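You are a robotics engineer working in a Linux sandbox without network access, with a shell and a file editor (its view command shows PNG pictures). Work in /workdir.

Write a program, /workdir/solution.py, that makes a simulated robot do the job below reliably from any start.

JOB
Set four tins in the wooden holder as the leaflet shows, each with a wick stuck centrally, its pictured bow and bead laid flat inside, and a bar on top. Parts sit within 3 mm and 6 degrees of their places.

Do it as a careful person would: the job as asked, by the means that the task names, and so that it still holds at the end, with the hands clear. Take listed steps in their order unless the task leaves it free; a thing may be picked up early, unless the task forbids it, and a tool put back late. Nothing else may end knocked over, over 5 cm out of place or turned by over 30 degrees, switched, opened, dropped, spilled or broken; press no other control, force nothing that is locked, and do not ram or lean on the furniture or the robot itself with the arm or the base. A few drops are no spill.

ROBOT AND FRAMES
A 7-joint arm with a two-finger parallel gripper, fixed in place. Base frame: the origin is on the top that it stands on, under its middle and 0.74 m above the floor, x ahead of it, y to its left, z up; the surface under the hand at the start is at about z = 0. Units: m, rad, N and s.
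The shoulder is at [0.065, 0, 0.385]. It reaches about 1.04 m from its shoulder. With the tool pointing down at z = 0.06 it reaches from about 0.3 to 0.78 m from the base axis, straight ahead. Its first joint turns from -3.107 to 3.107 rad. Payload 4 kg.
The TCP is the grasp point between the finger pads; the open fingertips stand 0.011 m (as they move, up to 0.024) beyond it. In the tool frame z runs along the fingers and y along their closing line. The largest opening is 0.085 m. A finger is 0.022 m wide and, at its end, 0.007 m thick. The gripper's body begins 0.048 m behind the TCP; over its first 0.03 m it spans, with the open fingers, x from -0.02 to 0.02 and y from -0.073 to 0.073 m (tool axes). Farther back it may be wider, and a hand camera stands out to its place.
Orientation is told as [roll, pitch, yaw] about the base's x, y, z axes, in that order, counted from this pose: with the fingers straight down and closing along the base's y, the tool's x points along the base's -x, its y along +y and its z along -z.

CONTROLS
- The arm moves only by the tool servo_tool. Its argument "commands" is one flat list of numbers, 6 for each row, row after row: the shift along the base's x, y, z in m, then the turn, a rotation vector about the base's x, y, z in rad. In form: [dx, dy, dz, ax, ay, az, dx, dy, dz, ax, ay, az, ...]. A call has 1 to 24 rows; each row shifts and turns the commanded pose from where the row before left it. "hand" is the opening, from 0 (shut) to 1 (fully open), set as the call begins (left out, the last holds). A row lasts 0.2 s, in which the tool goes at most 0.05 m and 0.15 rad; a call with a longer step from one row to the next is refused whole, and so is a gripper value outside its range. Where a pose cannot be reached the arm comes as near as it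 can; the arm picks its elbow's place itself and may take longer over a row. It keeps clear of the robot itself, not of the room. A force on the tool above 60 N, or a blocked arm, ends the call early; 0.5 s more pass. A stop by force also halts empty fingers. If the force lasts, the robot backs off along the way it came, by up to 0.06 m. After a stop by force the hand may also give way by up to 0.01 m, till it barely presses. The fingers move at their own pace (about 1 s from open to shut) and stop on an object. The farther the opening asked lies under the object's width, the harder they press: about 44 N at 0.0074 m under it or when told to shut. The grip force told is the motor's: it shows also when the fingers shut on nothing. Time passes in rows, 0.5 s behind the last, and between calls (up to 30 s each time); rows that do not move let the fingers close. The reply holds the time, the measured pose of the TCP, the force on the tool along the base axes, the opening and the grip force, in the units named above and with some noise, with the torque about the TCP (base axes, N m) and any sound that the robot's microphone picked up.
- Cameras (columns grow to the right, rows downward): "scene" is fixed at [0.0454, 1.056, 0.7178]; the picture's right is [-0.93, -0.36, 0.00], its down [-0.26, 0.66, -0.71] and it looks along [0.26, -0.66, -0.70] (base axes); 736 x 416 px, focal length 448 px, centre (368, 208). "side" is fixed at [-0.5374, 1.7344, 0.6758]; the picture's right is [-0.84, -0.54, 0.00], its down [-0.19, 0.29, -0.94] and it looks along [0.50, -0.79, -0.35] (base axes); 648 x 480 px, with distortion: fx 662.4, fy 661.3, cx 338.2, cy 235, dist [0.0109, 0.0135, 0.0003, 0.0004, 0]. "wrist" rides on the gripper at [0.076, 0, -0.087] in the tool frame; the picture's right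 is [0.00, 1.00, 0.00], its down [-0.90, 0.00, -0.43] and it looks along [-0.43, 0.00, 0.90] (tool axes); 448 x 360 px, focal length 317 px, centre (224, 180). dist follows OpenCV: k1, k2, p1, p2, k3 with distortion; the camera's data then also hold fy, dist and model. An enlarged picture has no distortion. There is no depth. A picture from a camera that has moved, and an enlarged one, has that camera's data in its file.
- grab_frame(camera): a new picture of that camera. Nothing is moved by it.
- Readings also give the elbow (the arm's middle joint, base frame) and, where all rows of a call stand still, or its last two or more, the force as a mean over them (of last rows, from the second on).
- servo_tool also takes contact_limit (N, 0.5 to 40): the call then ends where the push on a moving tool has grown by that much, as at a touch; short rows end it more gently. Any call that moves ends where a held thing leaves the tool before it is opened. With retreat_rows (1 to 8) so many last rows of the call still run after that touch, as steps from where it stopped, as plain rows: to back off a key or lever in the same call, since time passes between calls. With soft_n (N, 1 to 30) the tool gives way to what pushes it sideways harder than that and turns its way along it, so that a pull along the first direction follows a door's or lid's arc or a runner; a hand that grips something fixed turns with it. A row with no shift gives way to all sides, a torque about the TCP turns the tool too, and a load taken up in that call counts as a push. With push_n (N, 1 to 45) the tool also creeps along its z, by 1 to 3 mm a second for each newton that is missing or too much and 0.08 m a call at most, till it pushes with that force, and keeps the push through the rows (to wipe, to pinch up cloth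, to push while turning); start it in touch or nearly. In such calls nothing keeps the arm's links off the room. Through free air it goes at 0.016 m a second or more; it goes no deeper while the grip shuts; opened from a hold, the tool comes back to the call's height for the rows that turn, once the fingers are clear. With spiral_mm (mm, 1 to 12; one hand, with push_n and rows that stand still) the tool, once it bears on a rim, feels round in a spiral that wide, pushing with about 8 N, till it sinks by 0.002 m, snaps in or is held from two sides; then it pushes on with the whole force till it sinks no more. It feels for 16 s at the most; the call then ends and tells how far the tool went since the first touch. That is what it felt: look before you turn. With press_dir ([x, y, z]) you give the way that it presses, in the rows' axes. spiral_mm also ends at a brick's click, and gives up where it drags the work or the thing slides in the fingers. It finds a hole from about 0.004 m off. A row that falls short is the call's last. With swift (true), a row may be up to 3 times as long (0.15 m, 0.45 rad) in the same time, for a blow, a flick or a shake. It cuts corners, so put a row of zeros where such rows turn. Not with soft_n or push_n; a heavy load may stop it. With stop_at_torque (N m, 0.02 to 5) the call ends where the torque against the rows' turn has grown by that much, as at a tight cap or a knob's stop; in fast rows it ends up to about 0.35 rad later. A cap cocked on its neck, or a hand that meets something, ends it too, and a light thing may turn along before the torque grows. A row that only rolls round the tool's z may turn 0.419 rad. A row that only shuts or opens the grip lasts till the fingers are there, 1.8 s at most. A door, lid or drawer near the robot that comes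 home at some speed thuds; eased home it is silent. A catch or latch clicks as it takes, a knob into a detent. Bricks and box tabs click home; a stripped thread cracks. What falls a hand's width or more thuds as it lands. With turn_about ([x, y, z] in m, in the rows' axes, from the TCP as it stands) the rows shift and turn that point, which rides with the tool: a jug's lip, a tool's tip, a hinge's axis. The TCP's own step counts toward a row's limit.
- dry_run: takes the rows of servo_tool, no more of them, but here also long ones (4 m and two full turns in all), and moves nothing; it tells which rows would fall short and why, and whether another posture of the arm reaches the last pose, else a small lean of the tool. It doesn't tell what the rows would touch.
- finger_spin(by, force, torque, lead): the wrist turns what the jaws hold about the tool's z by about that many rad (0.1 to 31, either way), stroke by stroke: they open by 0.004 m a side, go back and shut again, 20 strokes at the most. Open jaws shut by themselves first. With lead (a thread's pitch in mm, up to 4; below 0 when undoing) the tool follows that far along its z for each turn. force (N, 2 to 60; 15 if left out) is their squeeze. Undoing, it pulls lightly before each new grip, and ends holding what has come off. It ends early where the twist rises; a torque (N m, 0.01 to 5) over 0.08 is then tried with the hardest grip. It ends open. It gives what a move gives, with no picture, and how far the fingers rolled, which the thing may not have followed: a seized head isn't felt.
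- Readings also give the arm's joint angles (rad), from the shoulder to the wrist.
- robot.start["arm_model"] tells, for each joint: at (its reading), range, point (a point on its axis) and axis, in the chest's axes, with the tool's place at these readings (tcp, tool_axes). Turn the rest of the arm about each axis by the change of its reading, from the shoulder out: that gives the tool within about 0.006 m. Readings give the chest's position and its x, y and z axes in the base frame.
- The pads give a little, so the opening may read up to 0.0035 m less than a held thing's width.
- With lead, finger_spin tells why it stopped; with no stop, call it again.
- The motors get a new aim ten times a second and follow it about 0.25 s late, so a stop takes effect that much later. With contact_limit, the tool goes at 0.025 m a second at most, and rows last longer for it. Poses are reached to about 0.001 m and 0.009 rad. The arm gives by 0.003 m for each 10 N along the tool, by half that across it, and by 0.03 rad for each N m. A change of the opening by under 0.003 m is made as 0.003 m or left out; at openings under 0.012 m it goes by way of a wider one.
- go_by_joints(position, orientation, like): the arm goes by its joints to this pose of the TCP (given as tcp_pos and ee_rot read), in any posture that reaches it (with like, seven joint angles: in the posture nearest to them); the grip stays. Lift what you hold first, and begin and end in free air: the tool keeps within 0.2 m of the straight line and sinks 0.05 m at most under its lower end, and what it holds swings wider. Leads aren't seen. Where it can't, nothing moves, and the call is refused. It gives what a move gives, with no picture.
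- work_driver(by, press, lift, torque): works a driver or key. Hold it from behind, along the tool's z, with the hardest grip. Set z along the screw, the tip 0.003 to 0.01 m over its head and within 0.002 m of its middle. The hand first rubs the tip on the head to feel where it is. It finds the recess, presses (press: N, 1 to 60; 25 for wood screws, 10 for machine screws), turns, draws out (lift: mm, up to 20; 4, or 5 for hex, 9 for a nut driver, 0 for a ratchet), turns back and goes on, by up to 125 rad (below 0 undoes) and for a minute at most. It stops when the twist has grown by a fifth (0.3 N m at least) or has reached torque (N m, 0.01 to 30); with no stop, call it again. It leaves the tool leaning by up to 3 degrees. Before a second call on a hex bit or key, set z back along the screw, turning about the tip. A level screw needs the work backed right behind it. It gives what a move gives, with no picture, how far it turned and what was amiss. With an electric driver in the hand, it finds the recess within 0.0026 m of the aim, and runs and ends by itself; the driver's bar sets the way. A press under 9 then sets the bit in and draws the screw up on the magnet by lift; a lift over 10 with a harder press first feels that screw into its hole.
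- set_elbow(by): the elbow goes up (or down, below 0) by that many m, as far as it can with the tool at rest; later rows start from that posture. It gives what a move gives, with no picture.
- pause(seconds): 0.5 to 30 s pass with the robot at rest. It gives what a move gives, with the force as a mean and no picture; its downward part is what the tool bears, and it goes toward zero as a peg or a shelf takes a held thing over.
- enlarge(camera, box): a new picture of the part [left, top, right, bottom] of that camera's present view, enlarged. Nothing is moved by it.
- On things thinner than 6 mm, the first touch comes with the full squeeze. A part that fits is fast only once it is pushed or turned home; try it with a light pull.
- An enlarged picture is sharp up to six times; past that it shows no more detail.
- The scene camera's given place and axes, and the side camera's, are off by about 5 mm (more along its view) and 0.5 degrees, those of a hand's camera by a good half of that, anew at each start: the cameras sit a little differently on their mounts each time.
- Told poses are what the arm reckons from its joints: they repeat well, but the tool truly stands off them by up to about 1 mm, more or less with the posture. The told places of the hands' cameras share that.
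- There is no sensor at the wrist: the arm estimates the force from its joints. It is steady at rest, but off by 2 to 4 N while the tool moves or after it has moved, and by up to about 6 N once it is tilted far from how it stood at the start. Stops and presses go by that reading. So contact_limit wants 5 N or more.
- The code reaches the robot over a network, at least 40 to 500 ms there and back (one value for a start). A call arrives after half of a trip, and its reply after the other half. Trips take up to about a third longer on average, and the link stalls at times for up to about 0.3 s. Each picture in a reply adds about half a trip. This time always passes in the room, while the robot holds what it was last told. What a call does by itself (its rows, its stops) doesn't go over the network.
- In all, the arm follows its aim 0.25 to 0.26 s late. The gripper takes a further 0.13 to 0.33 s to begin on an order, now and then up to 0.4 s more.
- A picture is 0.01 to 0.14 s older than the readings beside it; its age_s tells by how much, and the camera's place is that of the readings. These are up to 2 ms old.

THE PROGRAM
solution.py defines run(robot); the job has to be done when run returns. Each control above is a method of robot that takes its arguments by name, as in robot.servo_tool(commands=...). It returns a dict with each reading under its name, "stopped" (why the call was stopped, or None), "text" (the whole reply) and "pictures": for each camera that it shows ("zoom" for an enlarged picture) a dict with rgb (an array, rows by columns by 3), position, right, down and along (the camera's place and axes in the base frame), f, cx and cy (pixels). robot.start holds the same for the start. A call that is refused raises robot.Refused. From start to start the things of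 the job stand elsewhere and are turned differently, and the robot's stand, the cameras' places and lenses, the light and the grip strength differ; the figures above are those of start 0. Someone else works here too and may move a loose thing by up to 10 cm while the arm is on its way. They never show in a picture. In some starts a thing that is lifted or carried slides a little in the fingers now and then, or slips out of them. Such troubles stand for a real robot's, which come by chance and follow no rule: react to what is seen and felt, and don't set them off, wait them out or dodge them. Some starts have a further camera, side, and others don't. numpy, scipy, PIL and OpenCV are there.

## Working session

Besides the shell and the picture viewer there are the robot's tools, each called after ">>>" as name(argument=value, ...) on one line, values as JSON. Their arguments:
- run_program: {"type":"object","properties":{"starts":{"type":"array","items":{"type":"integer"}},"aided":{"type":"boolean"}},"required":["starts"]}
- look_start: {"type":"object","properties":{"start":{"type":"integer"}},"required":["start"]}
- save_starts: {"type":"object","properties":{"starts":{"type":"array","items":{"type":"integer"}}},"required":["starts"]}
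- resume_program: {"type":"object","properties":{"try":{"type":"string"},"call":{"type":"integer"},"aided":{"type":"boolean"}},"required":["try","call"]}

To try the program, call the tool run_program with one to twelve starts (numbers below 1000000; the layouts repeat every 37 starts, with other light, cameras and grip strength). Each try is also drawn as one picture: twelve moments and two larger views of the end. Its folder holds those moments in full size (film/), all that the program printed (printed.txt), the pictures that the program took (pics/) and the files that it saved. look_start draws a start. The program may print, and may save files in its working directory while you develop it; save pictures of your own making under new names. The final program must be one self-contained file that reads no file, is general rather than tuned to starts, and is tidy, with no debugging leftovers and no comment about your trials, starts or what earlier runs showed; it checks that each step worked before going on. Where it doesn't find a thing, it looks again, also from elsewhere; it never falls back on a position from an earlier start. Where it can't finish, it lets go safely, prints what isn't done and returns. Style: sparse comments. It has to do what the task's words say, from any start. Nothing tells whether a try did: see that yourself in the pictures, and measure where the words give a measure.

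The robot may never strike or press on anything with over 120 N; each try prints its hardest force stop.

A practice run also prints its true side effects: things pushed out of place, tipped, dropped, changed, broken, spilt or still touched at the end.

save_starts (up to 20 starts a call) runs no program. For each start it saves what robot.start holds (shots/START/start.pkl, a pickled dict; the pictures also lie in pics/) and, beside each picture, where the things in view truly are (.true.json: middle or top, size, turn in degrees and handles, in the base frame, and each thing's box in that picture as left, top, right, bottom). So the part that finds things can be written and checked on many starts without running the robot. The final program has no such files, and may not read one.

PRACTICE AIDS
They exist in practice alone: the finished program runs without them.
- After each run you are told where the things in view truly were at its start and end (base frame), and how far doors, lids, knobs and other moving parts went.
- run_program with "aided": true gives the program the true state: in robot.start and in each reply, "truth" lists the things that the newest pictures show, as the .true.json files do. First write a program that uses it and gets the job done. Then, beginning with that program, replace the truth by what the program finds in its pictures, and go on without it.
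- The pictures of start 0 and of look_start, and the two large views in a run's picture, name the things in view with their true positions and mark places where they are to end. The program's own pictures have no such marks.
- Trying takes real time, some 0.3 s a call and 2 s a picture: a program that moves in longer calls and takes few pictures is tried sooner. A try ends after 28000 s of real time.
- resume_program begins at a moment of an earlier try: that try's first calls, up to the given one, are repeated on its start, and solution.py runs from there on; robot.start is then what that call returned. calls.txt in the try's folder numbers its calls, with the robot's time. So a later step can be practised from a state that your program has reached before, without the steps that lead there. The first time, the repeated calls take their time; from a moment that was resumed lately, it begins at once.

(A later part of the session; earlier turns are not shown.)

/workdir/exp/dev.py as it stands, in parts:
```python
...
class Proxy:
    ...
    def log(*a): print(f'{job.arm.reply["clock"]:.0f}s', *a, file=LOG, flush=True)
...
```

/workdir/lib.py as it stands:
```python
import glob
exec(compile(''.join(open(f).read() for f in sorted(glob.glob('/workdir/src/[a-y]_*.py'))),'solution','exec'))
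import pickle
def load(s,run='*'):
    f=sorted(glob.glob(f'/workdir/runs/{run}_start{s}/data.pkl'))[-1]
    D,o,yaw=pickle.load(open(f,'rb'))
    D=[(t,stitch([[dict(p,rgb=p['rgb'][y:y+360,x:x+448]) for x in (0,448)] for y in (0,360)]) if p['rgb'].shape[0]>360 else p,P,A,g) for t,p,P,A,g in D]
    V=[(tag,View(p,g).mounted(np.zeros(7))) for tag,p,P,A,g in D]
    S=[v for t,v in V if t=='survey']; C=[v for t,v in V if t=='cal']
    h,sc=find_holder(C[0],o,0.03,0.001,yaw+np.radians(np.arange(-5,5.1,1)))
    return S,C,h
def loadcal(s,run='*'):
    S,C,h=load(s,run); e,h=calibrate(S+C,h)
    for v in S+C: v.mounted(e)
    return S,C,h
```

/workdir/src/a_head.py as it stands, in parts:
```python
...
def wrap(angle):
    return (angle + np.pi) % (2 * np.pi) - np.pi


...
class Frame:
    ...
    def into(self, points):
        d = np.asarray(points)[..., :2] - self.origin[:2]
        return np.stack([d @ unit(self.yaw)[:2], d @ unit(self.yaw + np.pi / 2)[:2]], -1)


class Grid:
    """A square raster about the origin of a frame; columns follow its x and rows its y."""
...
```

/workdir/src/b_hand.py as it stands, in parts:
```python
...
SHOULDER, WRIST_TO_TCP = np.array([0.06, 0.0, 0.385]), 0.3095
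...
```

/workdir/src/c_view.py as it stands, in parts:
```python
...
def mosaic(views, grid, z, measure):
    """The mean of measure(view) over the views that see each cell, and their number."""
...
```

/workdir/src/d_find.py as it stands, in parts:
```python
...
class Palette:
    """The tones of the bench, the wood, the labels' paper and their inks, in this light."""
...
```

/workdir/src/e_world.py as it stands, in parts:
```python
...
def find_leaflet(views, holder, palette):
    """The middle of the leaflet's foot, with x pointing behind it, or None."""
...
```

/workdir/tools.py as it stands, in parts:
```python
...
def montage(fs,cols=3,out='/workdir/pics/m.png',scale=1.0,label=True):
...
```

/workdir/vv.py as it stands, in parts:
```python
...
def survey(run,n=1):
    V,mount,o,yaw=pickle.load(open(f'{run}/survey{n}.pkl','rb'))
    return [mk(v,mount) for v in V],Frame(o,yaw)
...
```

View /workdir/pics/m.png

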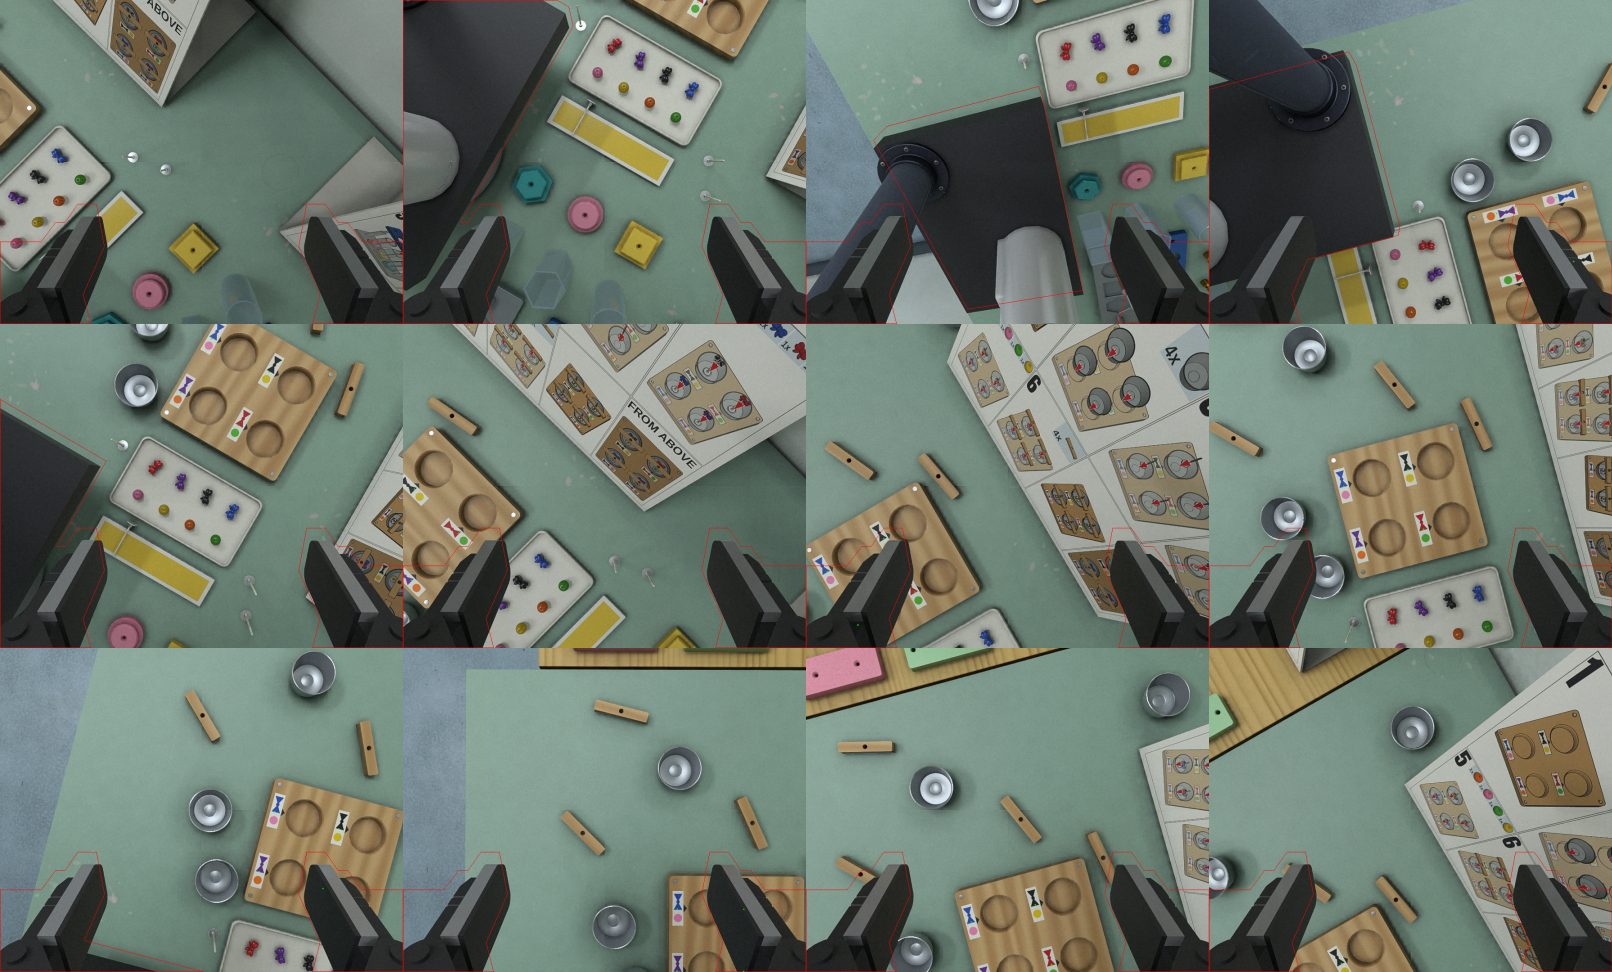

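```bash
cd /workdir; F='s/ 0.0 m/ m/g; s/ s[01]\.[0-9]*//g; s/INSPECT/I/; s/: the arm was stopped: stopped//; s/; the commanded.*//; s/ DTrue RFalse//; s/ RFalse//; s/ q \[.*//'; n=$(grep -n -m1 'PLAN 0 bead' runs/071_start1/log.txt | cut -d: -f1); tail -n +$n runs/071_start1/log.txt | grep -vE '^[0-9]+s +(glide|feel|look #|STOP|took)|^    (bow|bar)' | tr -s ' ' | sed "$F" | cut -c1-200
```

```text
1534s PLAN 0 bead [ -69.02 -198.94 4. ] yaw -170.2 sc 0.89 cost 0.53 direct False rights False lean [-4. 15. 0.] twist 2.53 w 0.022
1579s parked
1599s W stood True 
1599s PLAN 0 bead [-160.46 -21.1 0. ] yaw 90.0 sc 0.90 cost 0.0 direct True rights False lean [ 0. -0. 0.] twist 0.04 w 0.022
1645s I #126 0 | tin [ 0.07 -0.09] m0.04 | wick [-1.58 -0.32] m0.56 | bow [11.71 -0.41] 0.5 m0.91 | bead [-12.96 -0.22] m0.15
1645s PLAN 1 bead [ -26.95 -199.12 4. ] yaw -127.0 sc 0.82 cost 0.0 direct True rights False lean [ 0. -0. 0.] twist 0.11 w 0.022
1690s I #131 1 | tin [ 0.06 -0.54] m0.18 | wick [-1.63 -1.08] m0.65 | bow [12.08 -0.69] 1.1 m1.03 | bead [-14. 0.02] m0.52
1690s W withdraw 1 ('bead',)
1690s PLAN None bead [32. 43.02 8. ] yaw -0.0 sc 0.91 cost 0.0 direct False rights False lean [-0. -6. 0.] twist -1.23 w 0.0172
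1725s parked
1730s I #134 1 | tin [-0.31 -0.52] m0.20 | wick [-2.04 -0.98] m0.75 | bow [11.54 -1.76] -0.3 m1.03
1730s W withdraw 1 ('bead',)
1759s I #136 1 | tin [-0.43 -0.29] m0.17 | wick [-2.15 -0.78] m0.76 | bow [11.02 -1.29] -0.6 m0.89
1799s W roll True [-3.46 2.02 -0. ] 
1815s W stood True 
1815s PLAN 1 bead [-63.71 161.42 0. ] yaw 90.0 sc 0.91 cost 0.0 direct True rights False lean [ 0. -0. 0.] twist -0.07 w 0.022
1860s I #147 1 | tin [-0.32 0.42] m0.18 | wick [-2.01 -0.05] m0.67 | bow [11.08 -0.44] -0.8 m0.86 | bead [-15.62 1.87] m1.18
1860s W withdraw 1 ('bead',)
1860s PLAN None bead [30.38 44.87 8. ] yaw -0.0 sc 0.91 cost 0.0 direct False rights False lean [-1. -6. 0.] twist -1.29 w 0.0172
1898s parked
1904s I #150 1 | tin [-0.62 -0.12] m0.21 | wick [-2.39 -0.56] m0.82 | bow [10.77 -0.81] -1.1 m0.84
1924s W stood True 
1924s PLAN 1 bead [-61. 160.31 0. ] yaw 90.0 sc 0.91 cost 0.0 direct True rights False lean [ 0. -0. 0.] twist -0.06 w 0.022
!! bead 2 in row 7: the held thing left the tool
2054s STOCK 1047 
 bead [-45.28 147.03 0. ] yaw 167.5 sc 0.85 
 bead [ 57.14 -199.25 4. ] yaw -146.5 sc 0.84 
 bead [ 15.12 -199.42 4. ] yaw -94.2 sc 0.81
2086s UNFLIP [1.14, 0.449, -0.021, 2.061, 0.021, 0.627, -0.127]
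2089s I #156 1 | tin [-0.6 -0.11] m0.20 | wick [-2.34 -0.55] m0.80 | bow [10.79 -0.78] -1.1 m0.84
2128s W roll True [ 4.32 0.58 -0. ] 
2146s W stood True 
2146s PLAN 1 bead [-40.51 148.22 0. ] yaw 167.5 sc 0.86 cost 0.0 direct True rights False lean [ 0. -0. 0.] twist -0.02 w 0.022
2196s I #167 1 | tin [-0.71 -0. ] m0.24 | wick [-2.44 -0.38] m0.82 | bow [11.12 -0.59] -1.5 m0.96 | bead [-14.63 1.08] m0.77
2196s PLAN 2 bead [ 57.14 -199.25 4. ] yaw -146.5 sc 0.84 cost 0.0 direct True rights False lean [ 0. -0. 0.] twist -0.18 w 0.022
2238s I #172 2 | tin [-0.51 -0.34] m0.20 | wick [-1.84 -0.27] m0.62 | bow [11.42 -0.76] 0.4 m0.97 | bead [-14.16 0.17] m0.52
2238s PLAN 3 bead [ 15.12 -199.42 4. ] yaw -94.2 sc 0.81 cost 0.0 direct True rights False lean [ 0. -0. 0.] twist -0.02 w 0.022
2282s I #177 3 | tin [ 0.15 -0.46] m0.16 | wick [-1.49 0.27] m0.60 | bow [11.71 -0.76] -0.1 m0.93 | bead [-14.25 -0.14] m0.61
2282s PLAN 0 bar [-243.22 147.36 0. ] yaw 99.7 sc 0.93 cost 0.0 direct True rights False lean [ 0. -0. 0.] twist 0.05 w 0.026
2330s I #183 0 | tin [ 0.06 -0.06] m0.03 | wick [-1.6 -0.3] m0.56 | bow [11.79 -0.41] 0.4 m0.93 | bead [-12.94 -0.2 ] m0.14 | bar [-1.83 -0.18] 0.5 m0.63
2330s PLAN 1 bar [-151.65 152.76 0. ] yaw 118.8 sc 0.93 cost 0.0 direct True rights False lean [ 0. -0. 0.] twist 0.55 w 0.026
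!! bar 2: the grip on a bar failed
2447s STOCK 1233 
2464s I #186 1 | tin [-0.61 -0.01] m0.20 | wick [-2.35 -0.37] m0.79 | bow [11.23 -0.58] -1.6 m0.96 | bead [-14.58 1.1 ] m0.76
2464s PLAN 1 bar [-60.84 148.27 0. ] yaw 134.3 sc 0.97 cost 0.0 direct True rights False lean [ 0. -0. 0.] twist 0.98 w 0.026
!! bar 2 in row 2: the held thing left the tool
2595s STOCK 1311
!! bead 2: the arm did not reach its pose
2739s STOCK 1381 
!! bead 2: the arm did not reach its pose
2865s STOCK 1448 
!! bead 2: the arm did not reach its pose
2996s STOCK 1522
!! bead 2: the arm did not reach its pose
3121s STOCK 1592 
!! bead 2: the arm did not reach its pose
!! Stopping: bead 2 could not be put in
!! Not done: bar 2, bar 3, bar 4
!! real 1598
```

View /workdir/runs/071_start1/film.png

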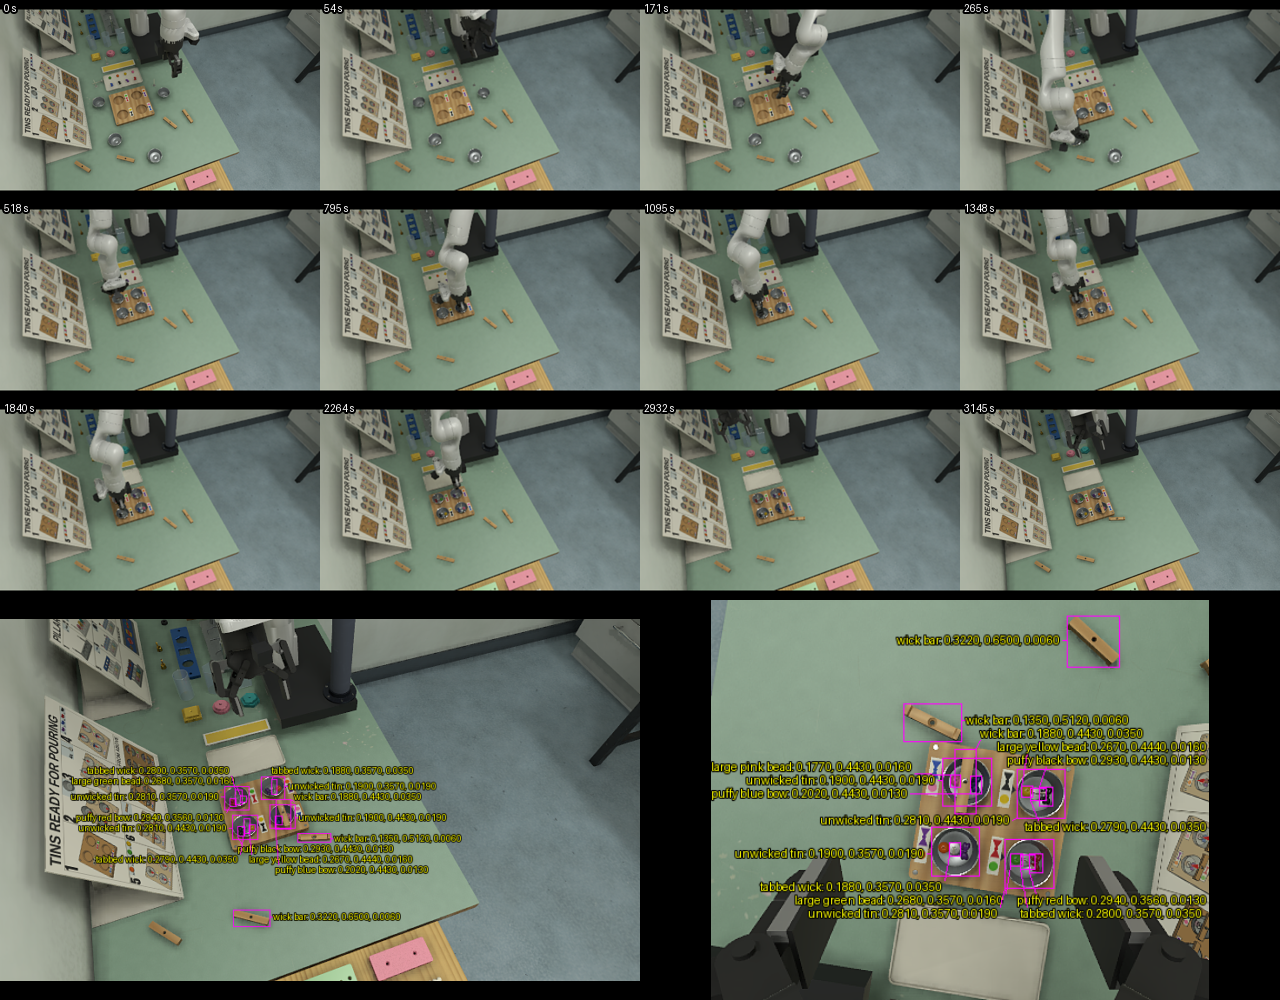

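```bash
cd /workdir; awk '$2+0>=2478 && $2+0<=2660' runs/071_start1/trace.txt | tr -s ' ' | sed 's/servo //; s/\[ /[/g; s/\. / /g; s/\.\]/]/g; s/ \]/]/g' | awk '$3>1 || $3!~/^[0-9]/' | cut -c1-200
```

```text
1542 2480s 2 [0 0 0 0 0 0] -> [173.8 547.8 29] [2 5 -798] q [1.33 1.07 -0.05 1.43 0.07 0.65 0.93] F [1 0 2] 0.014 
1543 2482s 3 [0 0 12 0 0 0] -> [173.7 547.4 41.6] [2 5 -798] q [1.33 1.04 -0.05 1.43 0.07 0.67 0.93] F [2 -1 -0] 0.014 
1544 2484s 2 [0 0 30 0 0 0] -> [173.8 547.8 70.8] [-2 3 -798] q [1.33 0.99 -0.06 1.43 0.07 0.73 0.93] F [1 -0 0] 0.0113 stopped in row 2: the held thing left the tool; the commande
1545 2485s 3 [0 0 40 0 0 0] -> [174.1 547.6 110.7] [-2 3 -798] q [1.32 0.92 -0.07 1.42 0.08 0.8 0.93] F [1 0 0] 0.0113 
1547 2490s 6 [0 0 200.1 0 0 0] -> [173.8 547.9 309.3] [-2 3 -798] q [1.31 0.67 -0.09 1.21 0.06 1.26 0.94] F [2 1 -1] 0.0849 
1548 2496s 21 [305 -398.6 -8.9 508.1 -447.1 -2267.9] -> [478.8 149.5 302.5] [-4 441 3140] q [1.07 0.25 0.72 2.12 -0 0.42 -0.39] F [-0 1 1] 0.0849 
1554 2502s 9 [-172.4 -33.3 -2 -21.3 4.1 -785.3] -> [307 115.7 300.2] [5 454 2358] q [1.81 0.12 0.96 2.29 0.47 0.87 -1.96] F [1 2 1] 0.0849 
1560 2509s 11 [-10.8 -117.7 30.8 281 469.9 496.6] -> [295.3 -1.9 331.1] [-5 -79 2880] q [1.48 -0.27 1.31 2.17 0.24 1.12 -0.57] F [1 0 -1] 0.0849 
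1561 2510s set_e 1 [0 0 0 0 0 0] -> [295.2 -1.9 331.2] [-1 -80 2880] q [1.4 -0.2 1.29 2.17 0.18 1.11 -0.48] F [1 -1 -1] 0.0849 
1567 2520s 24 [-124.4 162.5 -25.4 620.1 268.7 2735.9] -> [171.3 160.7 304.1] [-218 318 -623] q [2.65 -0.88 1.3 2.23 0.47 1.29 0.9] F [1 -0 -0] 0.0849 
1568 2522s 6 [-38.8 30.3 -5.3 232 62.3 538.1] -> [132.4 190.9 299.5] [-2 443 0] q [2.87 -1.04 1.24 2.24 0.55 1.29 1.18] F [2 -0 -0] 0.0849 
1569 2524s set_e 1 [0 0 0 0 0 0] -> [132.6 190.9 299.4] [-2 443 -2] q [2.76 -0.74 1.45 2.25 0.33 1.13 1.59] F [2 0 -0] 0.0849 
1575 2531s 13 [157.6 25.1 0.9 65.8 -47.4 -1305.9] -> [290.5 215.7 299.9] [2 445 -1313] q [2.29 -0.52 1.61 2.25 0.17 0.7 1.08] F [-0 0 -2] 0.0849 
1576 2534s set_e 1 [0 0 0 0 0 0] -> [290.2 216.2 300] [4 443 -1311] q [2.54 -0.2 2.16 2.25 -0.41 0.78 1.76] F [0 -0 -2] 0.0849 
1582 2541s 13 [146.1 70.2 0.5 -29.6 -70.8 -1304.4] -> [436.1 287 299.8] [0 447 -2611] q [3.06 -0.37 2.21 2.07 0.84 0.53 -0.89] F [1 1 -0] 0.0849 
1588 2546s 6 [-41.7 146 0.5 -0 2.5 255.2] -> [420.1 365.7 301.2] [-7 440 -2477] q [3.06 -0.89 1.59 1.95 1.36 1.14 -1.25] F [1 1 0] 0.0849 
1589 2548s set_e 1 [0 0 0 0 0 0] -> [419.6 365.5 300.9] [-3 440 -2477] q [3.06 -0.83 1.66 1.95 1.32 1.07 -1.23] F [1 1 1] 0.0849 
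1595 2552s 7 [-200.4 6.6 -0.4 2.1 -5.3 380.5] -> [415.1 366.1 301.9] [-4 442 -2475] q [3.06 -0.82 1.65 1.96 1.32 1.07 -1.24] F [1 2 0] 0.0849 
1596 2554s set_e 1 [0 0 0 0 0 0] -> [415.2 366.1 301.7] [-5 440 -2477] q [3.06 -0.83 1.65 1.96 1.32 1.07 -1.24] F [1 2 0] 0.0849 
1602 2558s 14 [-392.4 -30.4 -1.3 -4 -7.7 -404.9] -> [415.2 366.1 301.7] [-5 440 -2477] q [3.06 -0.82 1.65 1.96 1.32 1.07 -1.24] F [1 2 0] 0.0849 
1603 2559s set_e 1 [0 0 0 0 0 0] -> [415.2 366.1 301.7] [-5 440 -2477] q [3.06 -0.82 1.65 1.96 1.32 1.07 -1.24] F [1 2 0] 0.0849 
1609 2564s 14 [-408.7 99.1 -1.3 14.3 17.2 903.9] -> [414.1 367 302.7] [-5 440 -2477] q [3.06 -0.84 1.63 1.96 1.32 1.09 -1.25] F [0 1 0] 0.0849 
1610 2565s set_e 1 [0 0 0 0 0 0] -> [414 366.9 302.8] [-9 449 -2478] q [3.06 -0.82 1.65 1.96 1.32 1.06 -1.25] F [0 1 0] 0.0849 
1616 2570s 10 [-241.7 158.1 -2.2 -6.9 -4.8 378.9] -> [414.5 367.9 302.5] [-11 447 -2478] q [3.06 -0.82 1.65 1.96 1.32 1.06 -1.25] F [0 1 0] 0.0849 
1617 2571s set_e 1 [0 0 0 0 0 0] -> [414.4 367.9 302.6] [-11 449 -2478] q [3.06 -0.82 1.65 1.96 1.32 1.06 -1.25] F [1 1 0] 0.0849 
1623 2576s 8 [-67 217.9 -2.1 -10.1 -3.5 117.1] -> [414.5 368.8 303.7] [-11 449 -2478] q [3.06 -0.82 1.65 1.96 1.32 1.06 -1.25] F [1 1 -0] 0.0849 
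1624 2577s set_e 1 [0 0 0 0 0 0] -> [414.5 368.7 303.6] [-11 449 -2478] q [3.06 -0.82 1.65 1.96 1.32 1.06 -1.25] F [1 1 -0] 0.0849 
1630 2582s 12 [-104.4 355.5 -3.2 -8.4 -3.4 378.9] -> [415 369.6 304.7] [-14 455 -2480] q [3.06 -0.82 1.65 1.96 1.33 1.06 -1.25] F [0 1 1] 0.0849 
1631 2583s set_e 1 [0 0 0 0 0 0] -> [415.7 369.3 304.6] [-16 455 -2480] q [3.06 -0.82 1.65 1.96 1.33 1.06 -1.25] F [0 1 1] 0.0849 
1637 2587s 13 [-279.7 296.1 -4.2 -11.8 1.4 640.6] -> [416.2 370.4 305.4] [-16 455 -2480] q [3.06 -0.82 1.65 1.96 1.32 1.06 -1.25] F [0 0 0] 0.0849 
1638 2588s set_e 1 [0 0 0 0 0 0] -> [416.2 370.3 305.4] [-16 455 -2480] q [3.06 -0.82 1.65 1.96 1.33 1.06 -1.25] F [-0 0 0] 0.0849 
1644 2593s 16 [-453.6 238.3 -5 -5.3 15.1 902.3] -> [415 370.8 305.2] [-16 455 -2480] q [3.06 -0.82 1.65 1.96 1.33 1.06 -1.25] F [0 1 0] 0.0849 
1645 2594s set_e 1 [0 0 0 0 0 0] -> [415.7 371.5 306] [-16 455 -2480] q [3.06 -0.81 1.66 1.96 1.32 1.05 -1.25] F [-0 0 0] 0.0849 
1652 2610s 13 [-153.5 43.7 -204.6 -16 -2.8 378.7] -> [414.4 371.6 303.6] [-16 455 -2480] q [3.07 -0.81 1.66 1.96 1.32 1.04 -1.25] F [0 0 1] 0.0849 
1653 2612s set_e 1 [0 0 0 0 0 0] -> [414.5 371.6 303.8] [-16 455 -2480] q [3.07 -0.81 1.66 1.96 1.32 1.04 -1.25] F [0 0 1] 0.0849 
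1654 2613s 13 [-152.3 43.6 -202.4 -16 -2.8 378.7] -> [413.9 371.8 302.7] [-19 461 -2477] q [3.06 -0.83 1.64 1.97 1.34 1.05 -1.26] F [0 1 1] 0.0849 
1655 2614s set_e 1 [0 0 0 0 0 0] -> [414 371.8 302.8] [-19 459 -2477] q [3.06 -0.83 1.64 1.97 1.34 1.05 -1.26] F [0 1 1] 0.0849 
1656 2616s 13 [-151.8 43.4 -201.4 -20.9 -2.3 374.4] -> [413.2 372 301.8] [-19 459 -2477] q [3.06 -0.83 1.65 1.97 1.34 1.05 -1.27] F [-0 1 1] 0.0849 
1657 2617s set_e 1 [0 0 0 0 0 0] -> [413.2 372 301.8] [-19 459 -2477] q [3.06 -0.83 1.65 1.97 1.34 1.05 -1.27] F [0 1 1] 0.0849 
1658 2619s 3 [0 0 40 0 0 0] -> [413.8 371.5 341.4] [-19 461 -2477] q [3.03 -0.78 1.57 1.9 1.24 1.11 -1.17] F [1 1 -0] 0.0849 
1661 2625s 15 [-65.3 -296.3 -40.6 -130.1 22.6 -1453.4] -> [347.9 75.2 300.5] [-7 450 2353] q [2.6 -0.32 1.68 2.31 0.9 1.08 -2.27] F [0 2 2] 0.0849 
1662 2627s set_e 1 [0 0 0 0 0 0] -> [347.8 75.8 300.5] [-7 449 2355] q [2.72 -0.16 1.94 2.31 0.78 0.93 -2.09] F [1 1 2] 0.0849 
1668 2632s 7 [-172.8 38.7 -0 -2.3 12.2 -525.3] -> [185.5 112.8 301.6] [2 433 1864] q [3.05 -0.35 1.61 2.31 0.51 1.31 -3.06] F [2 1 1] 0.0849 
1669 2634s set_e 1 [0 0 0 0 0 0] -> [185.6 112.8 301.6] [3 433 1864] q [3.05 -0.31 1.64 2.31 0.49 1.28 -3] F [1 0 1] 0.0849 
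1675 2643s 24 [-32.6 10.7 -0.3 57.6 727.7 1263] -> [153.8 123.3 301] [323 -131 -3040] q [3.03 -0.78 1.3 2.28 0.53 1.48 -1.98] F [1 -0 0] 0.0849 
1676 2649s 24 [-33.8 8.1 -0.3 351.1 624.8 1270.7] -> [119.9 131.2 301.1] [-309 -270 -1571] q [3.06 -1.08 1.13 2.28 0.52 1.53 -0.76] F [2 -0 1] 0.0849 
1677 2654s 24 [-32.1 4.5 -0.3 635.6 516.1 1207.1] -> [87.4 135.8 301] [-314 470 -282] q [3.06 -1.3 1.04 2.32 0.51 1.5 0.55] F [2 0 -0] 0.0849 
1678 2657s 9 [-9.9 0.5 -0.1 271.3 147.7 376.3] -> [78.2 136.6 301.4] [2 626 262] q [3.06 -1.39 1.01 2.33 0.51 1.49 0.99] F [2 -1 1] 0.0849 
1679 2659s set_e 1 [0 0 0 0 0 0] -> [78.3 136.6 301.4] [0 625 260] q [2.92 -1.14 1.22 2.33 0.42 1.32 1.34] F [1 -1 1] 0.0849 
```

```bash
cd /workdir; cat > cl <<'E'
#!/bin/bash
# cl RUN START FROM TO [width]
F='s/ 0.0 m/ m/g; s/ s[01]\.[0-9]*//g; s/INSPECT/I/; s/: the arm was stopped: stopped//; s/; the commanded.*//; s/ direct True rights False//; s/ rights False//; s/ q \[.*//; s/ lean \[ *-*0\. *-*0\. *-*0\.\]//'
awk -v a=$3 -v b=$4 '/^[0-9]+s/{t=$1+0} t>=a && t<=b' runs/$1_start$2/log.txt | grep -vE "^[0-9]+s +(${SKIP:-glide|feel|look #|STOP|took})" | tr -s ' ' | sed "$F" | cut -c1-${5:-200}
E
chmod +x cl; ./cl 071 4 1150 9999 | grep -v '^ bar' | head -90
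```

```text
1154s W stood True 
1154s PLAN 2 bead [ 126.25 -141.33 0. ] yaw 30.0 sc 0.92 cost 0.0 twist 0.07 w 0.022
1193s I #131 2 | tin [-0.74 -0.14] m0.25 | wick [-2.29 -0.44] m0.78 | bow [10.66 -0.25] -0.2 m0.81 | bead [-15.04 -0.18] m0.82
1193s PLAN 3 bead [ -39.49 -189.01 4. ] yaw -44.9 sc 0.74 cost 0.0 twist 0.09 w 0.022
1234s I #136 3 | tin [-0.17 -0.53] m0.19 | wick [-2.9 0.18] m0.97 | bow [11.09 -0.35] 1.0 m0.77 | bead [-16.29 -1.14] m1.29
1234s W withdraw 3 ('bead',)
1234s PLAN None bead [-62.29 -44.14 8. ] yaw 0.0 sc 0.91 cost 0.0 direct False lean [ 0. -6. 0.] twist -1.21 w 0.0172
!! bead 4: the bead slipped out
1323s STOCK 765 
 bead [-130.79 -43.85 0. ] yaw -147.3 sc 0.79
1336s I #139 3 | tin [-0.33 -0.45] m0.19 | wick [-2.34 0.37] m0.79 | bow [10.76 -0.64] -0.4 m0.73
1372s W roll True [-0.58 8.93 -0. ] 
1390s W roll False [11.31 0. -0. ] 
1390s W stood False 
1390s PLAN None bead [-130.73 -33.82 0. ] yaw -147.3 sc 0.92 cost 0.0 twist 0.48 w 0.022
1416s parked
1448s W roll True [11.31 0. -0. ] 
1478s W roll True [11.21 1.49 -0. ] 
1507s W roll True [-8.35 -0.58 -0. ] 
1537s W roll True [11.31 0. -0. ] 
1566s W roll True [11.29 0.73 -0. ] 
1599s W roll True [-8.06 -2.88 -0. ] 
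1628s W roll True [11.31 0. -0. ] 
!! bead 4: a bead is not where it was
1716s STOCK 961 
 bead [-143.07 -25.74 0. ] yaw -111.1 sc 0.77
1734s I #172 3 | tin [-0.34 -0.42] m0.18 | wick [-2.35 0.45] m0.80 | bow [10.75 -0.62] -0.4 m0.73
1770s W roll True [ 8.64 -4.9 -0. ] 
1785s W stood True 
1785s PLAN 3 bead [-134.95 -29.49 0. ] yaw -111.1 sc 0.91 cost 0.0 twist -0.05 w 0.022
1825s I #183 3 | tin [-0.32 0.12] m0.11 | wick [-2.36 1.16] m0.88 | bow [10.8 -0.19] -0.7 m0.74 | bead [-15.71 0.61] m1.06
1825s W withdraw 3 ('bead',)
1825s PLAN None bead [-61.71 -42.39 8. ] yaw 0.0 sc 0.91 cost 0.0 direct False lean [-0. -6. 0.] twist -1.28 w 0.0172
1855s parked
1862s I #186 3 | tin [-0.58 0.02] m0.19 | wick [-2.65 0.79] m0.92 | bow [10.7 0.05] 1.8 m0.78
1882s W stood True 
1882s PLAN 3 bead [-161.33 -39.9 0. ] yaw 90.0 sc 0.87 cost 0.0 twist -0.11 w 0.022
1921s I #194 3 | tin [-0.19 -0.38] m0.14 | wick [-2.23 0.63] m0.77 | bow [11.15 -0.6 ] 0.6 m0.80 | bead [-14.66 -7.3 ] minf
1921s W withdraw 3 ('bead',)
1921s PLAN None bead [-60.66 -50.3 8. ] yaw 0.0 sc 0.91 cost 0.0 direct False lean [ 3. -6. 0.] twist -0.78 w 0.0172
!! bead 4: the grip on a bead failed
2003s STOCK 1119 
 bead [-61.16 -49.72 8. ] yaw -67.3 sc 0.80
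2020s I #197 3 | tin [-0.79 -0.16] m0.27 | wick [-2.87 0.45] m0.97 | bow [10.3 1.75] 8.5 m1.42 | bead [-15.07 -6.8 ] m2.41
2020s W withdraw 3 ('bead',)
2020s PLAN None bead [-61.07 -49.8 8. ] yaw 0.0 sc 0.90 cost 0.0 direct False lean [ 3. -6. 0.] twist -0.79 w 0.0172
2049s parked
2054s I #200 3 | tin [-0.84 -0.56] m0.34 | wick [-2.92 -0.05] m0.97 | bow [10.12 2.25] 11.0 m1.84
2054s W withdraw 3 ('bead',)
2082s I #202 3 | tin [-0.69 -0.58] m0.30 | wick [-2.82 0.09] m0.94 | bow [10.28 -1.4 ] 0.6 m0.74
2114s W roll True [-2.88 3.74 -0. ] 
2130s W stood True 
2130s PLAN 3 bead [-164.91 -37.01 0. ] yaw 60.0 sc 0.92 cost 0.0 twist -0.11 w 0.022
2172s I #213 3 | tin [-0.74 -0.55] m0.31 | wick [-2.89 0.14] m0.96 | bow [10.21 -1.36] 0.6 m0.74 | bead [-15.73 -1.01] m1.10
2172s W withdraw 3 ('bead',)
2172s PLAN None bead [-61.73 -44.01 8. ] yaw 0.0 sc 0.91 cost 0.0 direct False lean [ 0. -6. 0.] twist -1.22 w 0.0172
2203s parked
2210s I #216 3 | tin [-1.06 -0.24] m0.36 | wick [-3.21 0.24] m1.07 | bow [ 9.9 -0.82] 1.3 m0.71
2230s W stood True 
2230s PLAN 3 bead [-162.02 -39.59 0. ] yaw 90.0 sc 0.91 cost 0.0 twist -0.11 w 0.022
2267s I #224 3 | tin [-0.81 -0.17] m0.28 | wick [-2.94 0.48] m0.99 | bow [10.16 -0.76] 1.3 m0.72 | bead [-15.46 -1.24] m1.04
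2267s W withdraw 3 ('bead',)
2267s PLAN None bead [-61.46 -44.24 8. ] yaw 0.0 sc 0.91 cost 0.0 direct False lean [ 0. -6. 0.] twist -1.18 w 0.0172
2296s parked
2302s I #227 3 | tin [-0.78 0.16] m0.27 | wick [-2.92 0.59] m0.99 | bow [10.35 0.14] 3.4 m0.74
2323s W stood True 
2323s PLAN 3 bead [-159.8 -38.68 0. ] yaw 90.0 sc 0.92 cost 0.0 twist -0.1 w 0.022
2361s I #235 3 | tin [-0.61 0.01] m0.20 | wick [-2.73 0.61] m0.93 | bow [10.54 -0.03] 3.4 m0.74 | bead [-15.19 -0.48] m0.88
2361s PLAN 0 bar [132.88 121.38 0. ] yaw 9.5 sc 0.47 cost 0.0 twist -0.84 w 0.026
2400s I #241 0 | tin [-0.59 -0.13] m0.20 | wick [-2.55 -0.1 ] m0.85 | bow [10.53 0.21] -0.5 m0.74 | bead [-14.93 -0.2 ] m0.78 | bar [-2.13 -0.47] 0.7 m0.73
2400s PLAN 1 bar [ 20.3 140.52 0. ] yaw 161.3 sc 0.53 cost 0.0 twist -1.5 w 0.026
2437s I #247 1 | tin [ 0.09 -0.85] m0.28 | wick [-2.5 -1. ] m0.90 | bow [10.48 -1.58] 0.3 m0.78 | bead [-15.23 -0.62] m0.91 | bar [-1.87 -0.56] 1.0 m0.66
2437s PLAN 2 bar [ 52.45 235.84 0. ] yaw 175.0 sc 0.47 cost 0.63 direct False lean [ -1. -10. 0.] twist -1.36 w 0.026
2466s parked
2466s PLAN 2 bar [-180. 120. 0.] yaw -90.0 sc 0.75 cost 0.0 twist 0.08 w 0.026
2498s I #254 2 | tin [-0.75 -0.16] m0.26 | wick [-2.31 -0.46] m0.79 | bow [10.59 -0.2 ] -0.3 m0.79 | bead [-14.8 -0.14] m0.73 | bar [-2.06 -1.06] 0.2 m0.77
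2498s PLAN 3 bar [235.73 303.34 0. ] yaw 42.5 sc 0.57 cost 1.57 direct False lean [ 26. -28. 0.] twist -0.35 w 0.026
2527s parked
2527s PLAN 3 bar [-180. 100. 0.] yaw 90.0 sc 0.75 cost 0.0 twist 0.08 w 0.026
!! bar 4 in row 5: the held thing left the tool
2607s STOCK 1451 
2625s I #259 3 | tin [-0.77 0.13] m0.26 | wick [-2.92 0.5 ] m0.99 | bow [10.38 0.13] 3.5 m0.74 | bead [-15.31 -0.41] m0.91
2625s PLAN 3 bar [-229.96 94.71 0. ] yaw 114.1 sc 0.42 cost 0.0 twist 0.41 w 0.026
!! bar 4: a bar is not where it was
2695s STOCK 1517 
2710s I #263 3 | tin [-0.83 0.03] m0.28 | wick [-2.98 0.38] m1.00 | bow [10.32 0.01] 3.5 m0.74 | bead [-15.34 -0.51] m0.93
2710s PLAN 3 bar [-229.92 96.2 0. ] yaw 114.2 sc 0.53 cost 0.0 twist 0.41 w 0.026
2745s I #269 3 | tin [-0.75 0.28] m0.27 | wick [-2.9 0.63] m0.99 | bow [10.32 0.31] 3.3 m0.72 | bead [-15.02 -0.28] m0.81 | bar [-2.84 -0.37] -0.8 m0.95
2745s W withdraw 3 ('bar',)
2745s PLAN None bar [-48.84 -43.37 30. ] yaw 89.2 sc 1.00 cost 0.0 twist 0.39 w 0.026
```

```bash
cd /workdir; grep -B7 -A3 'forearm' runs/071_start11/log.txt | tr -s ' ' | cut -c1-180 | head -14;  grep -B4 -A2 'blocked' runs/071_start11/trace.txt | tr -s ' ' | cut -c1-200; grep -h blocked runs/*/log.txt | grep -v STOP | cut -c1-130 | sort | uniq -c
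```

```text
504s look #41 tin [ 46.69 -42.19 6. ] yaw 45.0 sc 1.00 d [0.9 0.4] 0.0 
504s look #42 wick [ 44.97 -42. 8. ] yaw 59.8 ax [ 0. -0. 1.] sc 0.88 d [1.53 0.18] 0.0 
513s lifts True
522s INSPECT #45 2 | tin [ 0.45 -0.32] 0.0 m0.18 s1.00 | wick [-1.39 -0.33] 0.0 m0.61 s1.00
522s PLAN 3 wick [ 97.37 -277.33 5.15] yaw 1.2 ax [ 0.72 -0.69 -0.1 ] sc 0.69 cost -0.6 direct False rights True lean [28. 29. -0.] twist -0.37 w 0.016
532s studied wick [ 97.2 -277.23 6.09] yaw 0.6 ax [ 0.71 -0.69 -0.13] sc 0.77
532s PLAN 3 wick [ 97.2 -277.23 6.09] yaw 0.6 ax [ 0.71 -0.69 -0.13] sc 0.77 cost -0.6 direct False rights True lean [28. 29. -0.] twist -0.37 w 0.016
541s STOP stopped in row 24: the arm was blocked (forearm on something outside); the commanded pose is now the measured one gap 0.0164
!! wick 4: the arm was stopped: stopped in row 24: the arm was blocked (forearm on something outside); the commanded pose is now the measured one
618s STOCK 389 
 bar [-82.13 285.48 0. ] yaw 58.1 sc 1.00 
 bar [-73. 184.55 0. ] yaw 163.9 sc 0.97 
369 522s servo 11 [ -29.7 -9.5 -29.4 229.6 -401.1 -504.1] -> [563.7 115.4 100.7] [ -5. 443. -2883.] q [ 0.05 0.8 -0.22 2.07 -0.59 -0.2 0.69] F [-3. 0. 5.] 0.0853 
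373 526s servo 12 [ -68.4 -215. 1.4 -8.7 448.2 -505.5] -> [495. -99.5 101.8] [ -2. 12. 2880.] q [ 0.03 0.79 0.38 1.89 -0.53 0.55 0.45] F [-1. 1. 2.] 0.0853 
375 532s servo 19 [ -7.7 13.8 0.3 -1.7 4.2 1570.6] -> [487.8 -85.3 102.4] [ 7. 7. -1827.] q [-0.22 0.76 -0.02 1.9 0.02 0.47 1.5 ] F [-3. 1. 2.] 0.0853 
378 534s servo 1 [0. 0. 0. 0. 0. 0.] -> [487.8 -85.3 102.3] [ 7. 7. -1827.] q [-0.22 0.76 -0.02 1.9 0.02 0.47 1.5 ] F [-3. 1. 2.] 0.0164 
379 541s servo 24 [ 36.2 -50.5 93.3 -7.9 1001.9 -1921.9] -> [ 514.4 -126.2 196.6] [ -15. -687. 2386.] q [-0.27 1.1 0.38 0.98 -0.48 1.8 -0.13] F [ 0. 2. -1.] 0.0164 stopped in row 24: the arm was block
380 542s servo 3 [ 0. 0. 40. 0. 0. 0.] -> [ 514.5 -126.3 236.6] [ -16. -686. 2386.] q [-0.27 1.04 0.38 0.96 -0.47 1.87 -0.16] F [ 0. 2. -1.] 0.0164 
381 544s servo 1 [0. 0. 0. 0. 0. 0.] -> [ 514.7 -126.4 236.6] [ -16. -687. 2386.] q [-0.28 1.05 0.38 0.95 -0.47 1.87 -0.16] F [ 0. 3. -1.] 0.0853 
      1 !! Stopping: the arm was stopped: stopped in row 2: the arm was blocked (arm near the robot's body); the commanded pose is now the
      1 !! bow 1: the arm was stopped: stopped in row 14: the arm was blocked (hand on something outside); the commanded pose is now the m
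      1 !! wick 4: the arm was stopped: stopped in row 24: the arm was blocked (forearm on something outside); the commanded pose is now t
```

```bash
cd /workdir; ./cl 071 4 2745 9999 | grep -v '^ b' | head -30; python - <<'E'
import cv2,numpy as np,glob
a=cv2.imread('runs/071_start4/film.png'); b=cv2.imread('runs/071_start11/film.png')
cv2.imwrite('pics/m.png',np.vstack([a[600:1000],b[600:1000]]))
E
ls runs/071_start11/film
```

```text
2745s I #269 3 | tin [-0.75 0.28] m0.27 | wick [-2.9 0.63] m0.99 | bow [10.32 0.31] 3.3 m0.72 | bead [-15.02 -0.28] m0.81 | bar [-2.84 -0.37] -0.8 m0.95
2745s W withdraw 3 ('bar',)
2745s PLAN None bar [-48.84 -43.37 30. ] yaw 89.2 sc 1.00 cost 0.0 twist 0.39 w 0.026
2770s parked
2775s I #272 3 | tin [-0.88 -0.08] m0.30 | wick [-3.04 0.32] m1.02 | bow [10.24 -0.21] 3.1 m0.73 | bead [-1.33 15.54] m6.60
2775s W withdraw 3 ('bead',)
2775s PLAN None bead [-47.33 -27.46 8. ] yaw -120.2 sc 0.90 cost 0.3 direct False lean [-6. -0. 0.] twist 0.4 w 0.0172
2804s parked
2809s I #275 3 | tin [-0.87 0.1 ] m0.29 | wick [-3.01 0.55] m1.02 | bow [10.09 0.01] 3.0 m0.69
2849s W roll True [-1.15 4.32 -0. ] 
2883s W roll True [11.31 0. -0. ] 
2912s W roll True [ 9.79 0. -0. ] 
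2927s W stood True 
2927s PLAN 3 bead [-138.38 84.9 0. ] yaw -120.0 sc 0.91 cost 0.0 twist -0.1 w 0.022
2965s I #292 3 | tin [-0.83 -0.02] m0.28 | wick [-2.98 0.58] m1.01 | bow [10.12 -0.13] 2.9 m0.69 | bead [-14.78 -0.46] m0.74
2965s PLAN 3 bar [-180. -20. 0.] yaw 90.0 sc 0.51 cost 0.0 twist 0.1 w 0.026
!! bar 4: the grip on a bar failed
3050s STOCK 1714 
3067s I #296 3 | tin [-0.95 0.12] m0.32 | wick [-3.06 0.52] m1.03 | bow [10.01 0.04] 3.0 m0.69 | bead [-14.79 -0.35] m0.74
3067s PLAN 3 bar [-178.63 -20.03 0. ] yaw 90.8 sc 0.41 cost 0.0 twist 0.12 w 0.026
!! bar 4: a bar is not where it was
3139s STOCK 1780 
!! Stopping: bead 4 does not come right
!! Not done: wick 4, bar 4
!! real 1783
00_0s.png
01_48s.png
02_92s.png
03_184s.png
04_289s.png
05_408s.png
06_651s.png
07_846s.png
08_1044s.png
09_1290s.png
10_1510s.png
11_1836s.png
```

View /workdir/pics/m.png

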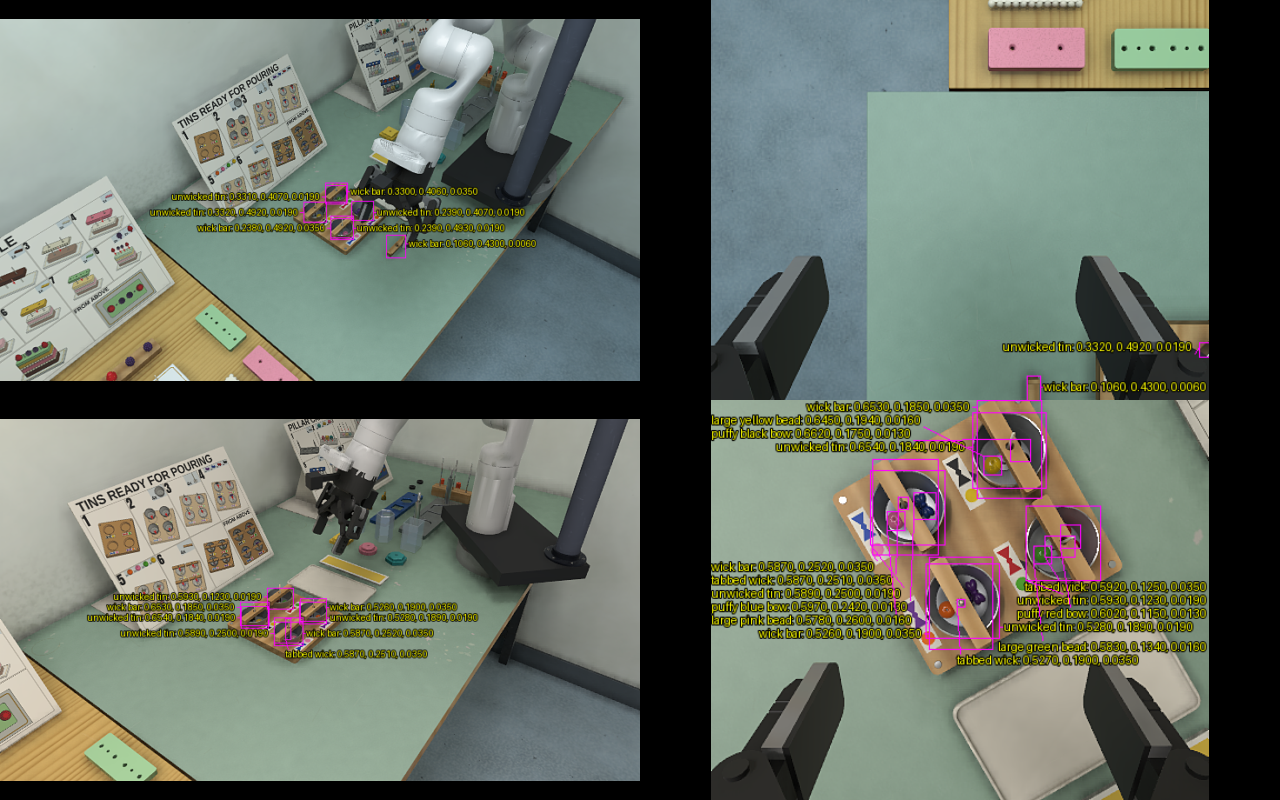

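```bash
cd /workdir; cat > t_wall.py <<'E'
from vv import *
ims=[]
for run in ['071_start0','071_start4','071_start9','071_start11','070_start2','070_start3','070_start5','070_start6','070_start8','070_start10']:
    V,h=survey('runs/'+run,1)
    pal=Palette(V,h); lf=find_leaflet(V,h,pal)
    g=Grid(h,0.55,0.003)
    im,c=mosaic(V,g,0.0,lambda v:v.rgb)
    bare,_=mosaic(V,g,0.0,pal.bare)
    b=ndimage.binary_opening(bare*c>0.9,np.ones((4,4)))
    loc=g.local[b]; 
    print(run,'leaflet',h.into(lf.origin)*1000,round(np.degrees(wrap(lf.yaw-h.yaw)),1),'bare xmax',np.percentile(loc[:,0],[99,99.9,100])*1000, 'robot',h.into(SHOULDER)*1000, np.degrees(h.yaw).round(1))
    im=im.clip(0,255).astype(np.uint8)[::-1,:,::-1].copy(); ims.append(im)
montage(ims,5)
E
python t_wall.py; cp pics/m.png pics/m2.png; grep -E 'look #.* bar' runs/071_start4/log.txt | tr -s ' ' | cut -c1-120 | head -20
```

```text
071_start0 leaflet [216. -48.] -1.5 bare xmax [399. 408. 408.] robot [-175.97 -400.38] 0.0
071_start4 leaflet [208.   4.] 1.5 bare xmax [393. 405. 405.] robot [-224.63 -449.03] -0.0
071_start9 leaflet [204.   0.] 0.0 bare xmax [396. 408. 408.] robot [-226.03 -500.7 ] 0.0
071_start11 leaflet [204.  -0.] 0.0 bare xmax [396. 408. 408.] robot [-244.12 -508.56] 315.0
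070_start2 leaflet [204.   0.] 0.0 bare xmax [399. 408. 408.] robot [-243.24 -407.77] 315.0
070_start3 leaflet [208.  32.] -1.5 bare xmax [396. 405. 408.] robot [-225.96 -450.14] 0.0
070_start5 leaflet [196. -60.] 0.0 bare xmax [396. 408. 408.] robot [-176.53 -450.53] -0.0
070_start6 leaflet [216.  -8.] 0.0 bare xmax [399. 408. 408.] robot [-225.49 -450.57] -0.1
070_start8 leaflet [180.  -0.] 4.5 bare xmax [399. 408. 408.] robot [-226.09 -449.37] -0.0
070_start10 leaflet [216. -28.] 0.0 bare xmax [396. 405. 408.] robot [-174.98 -450.76] -0.1
2368s look #236 bar [133.44 122.88 0. ] yaw 9.5 sc 1.00 d [0.57 1.5 ] -0.0 
2383s look #238 bar [-49.24 45.01 72.2 ] yaw 89.5 sc 0.71 d [-1.86 1.6 ] -0.5 
2408s look #242 bar [ 20.18 141.4 0. ] yaw 162.0 sc 1.00 d [-0.12 0.88] 0.7 
2422s look #244 bar [43.83 43.49 72. ] yaw -90.8 sc 0.78 d [-0.76 1.14] -0.4 
2444s look #248 bar [ 52.06 236.75 0. ] yaw 175.0 sc 0.75 d [-0.39 0.91] -0.1 
2470s look #249 bar [-181.65 120.92 0. ] yaw -89.2 sc 1.00 d [-1.65 0.92] 0.7 
2482s look #251 bar [ 43.59 -43.3 71.6 ] yaw -90.1 sc 0.78 d [-0.55 0.75] -0.4 
2505s look #255 bar [236.59 303.83 0. ] yaw 42.6 sc 0.75 d [0.86 0.49] 0.1 
2531s look #256 bar [-180.96 100.53 0. ] yaw 90.8 sc 1.00 d [-0.96 0.53] 0.8 
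2631s look #260 bar [-230.06 94.5 0. ] yaw 114.5 sc 0.35 d [-0.1 -0.22] 0.4 
2716s look #264 bar [-231.82 97.95 0. ] yaw 114.4 sc 1.00 d [-1.9 1.75] 0.2 
2728s look #266 bar [-49.23 -43.39 71.6 ] yaw 91.3 sc 0.53 d [-0.32 -0.85] 1.1 
2751s look #270 bar [-48.6 -43.52 30. ] yaw 89.2 sc 0.51 d [ 0.24 -0.15] 0.1 
2975s look #293 bar [-180.79 -17.76 0. ] yaw 90.2 sc 1.00 d [-0.79 2.24] 0.2 
3073s look #297 bar [-179.33 -19.32 0. ] yaw 90.3 sc 0.25 d [-0.7 0.71] -0.4 
```

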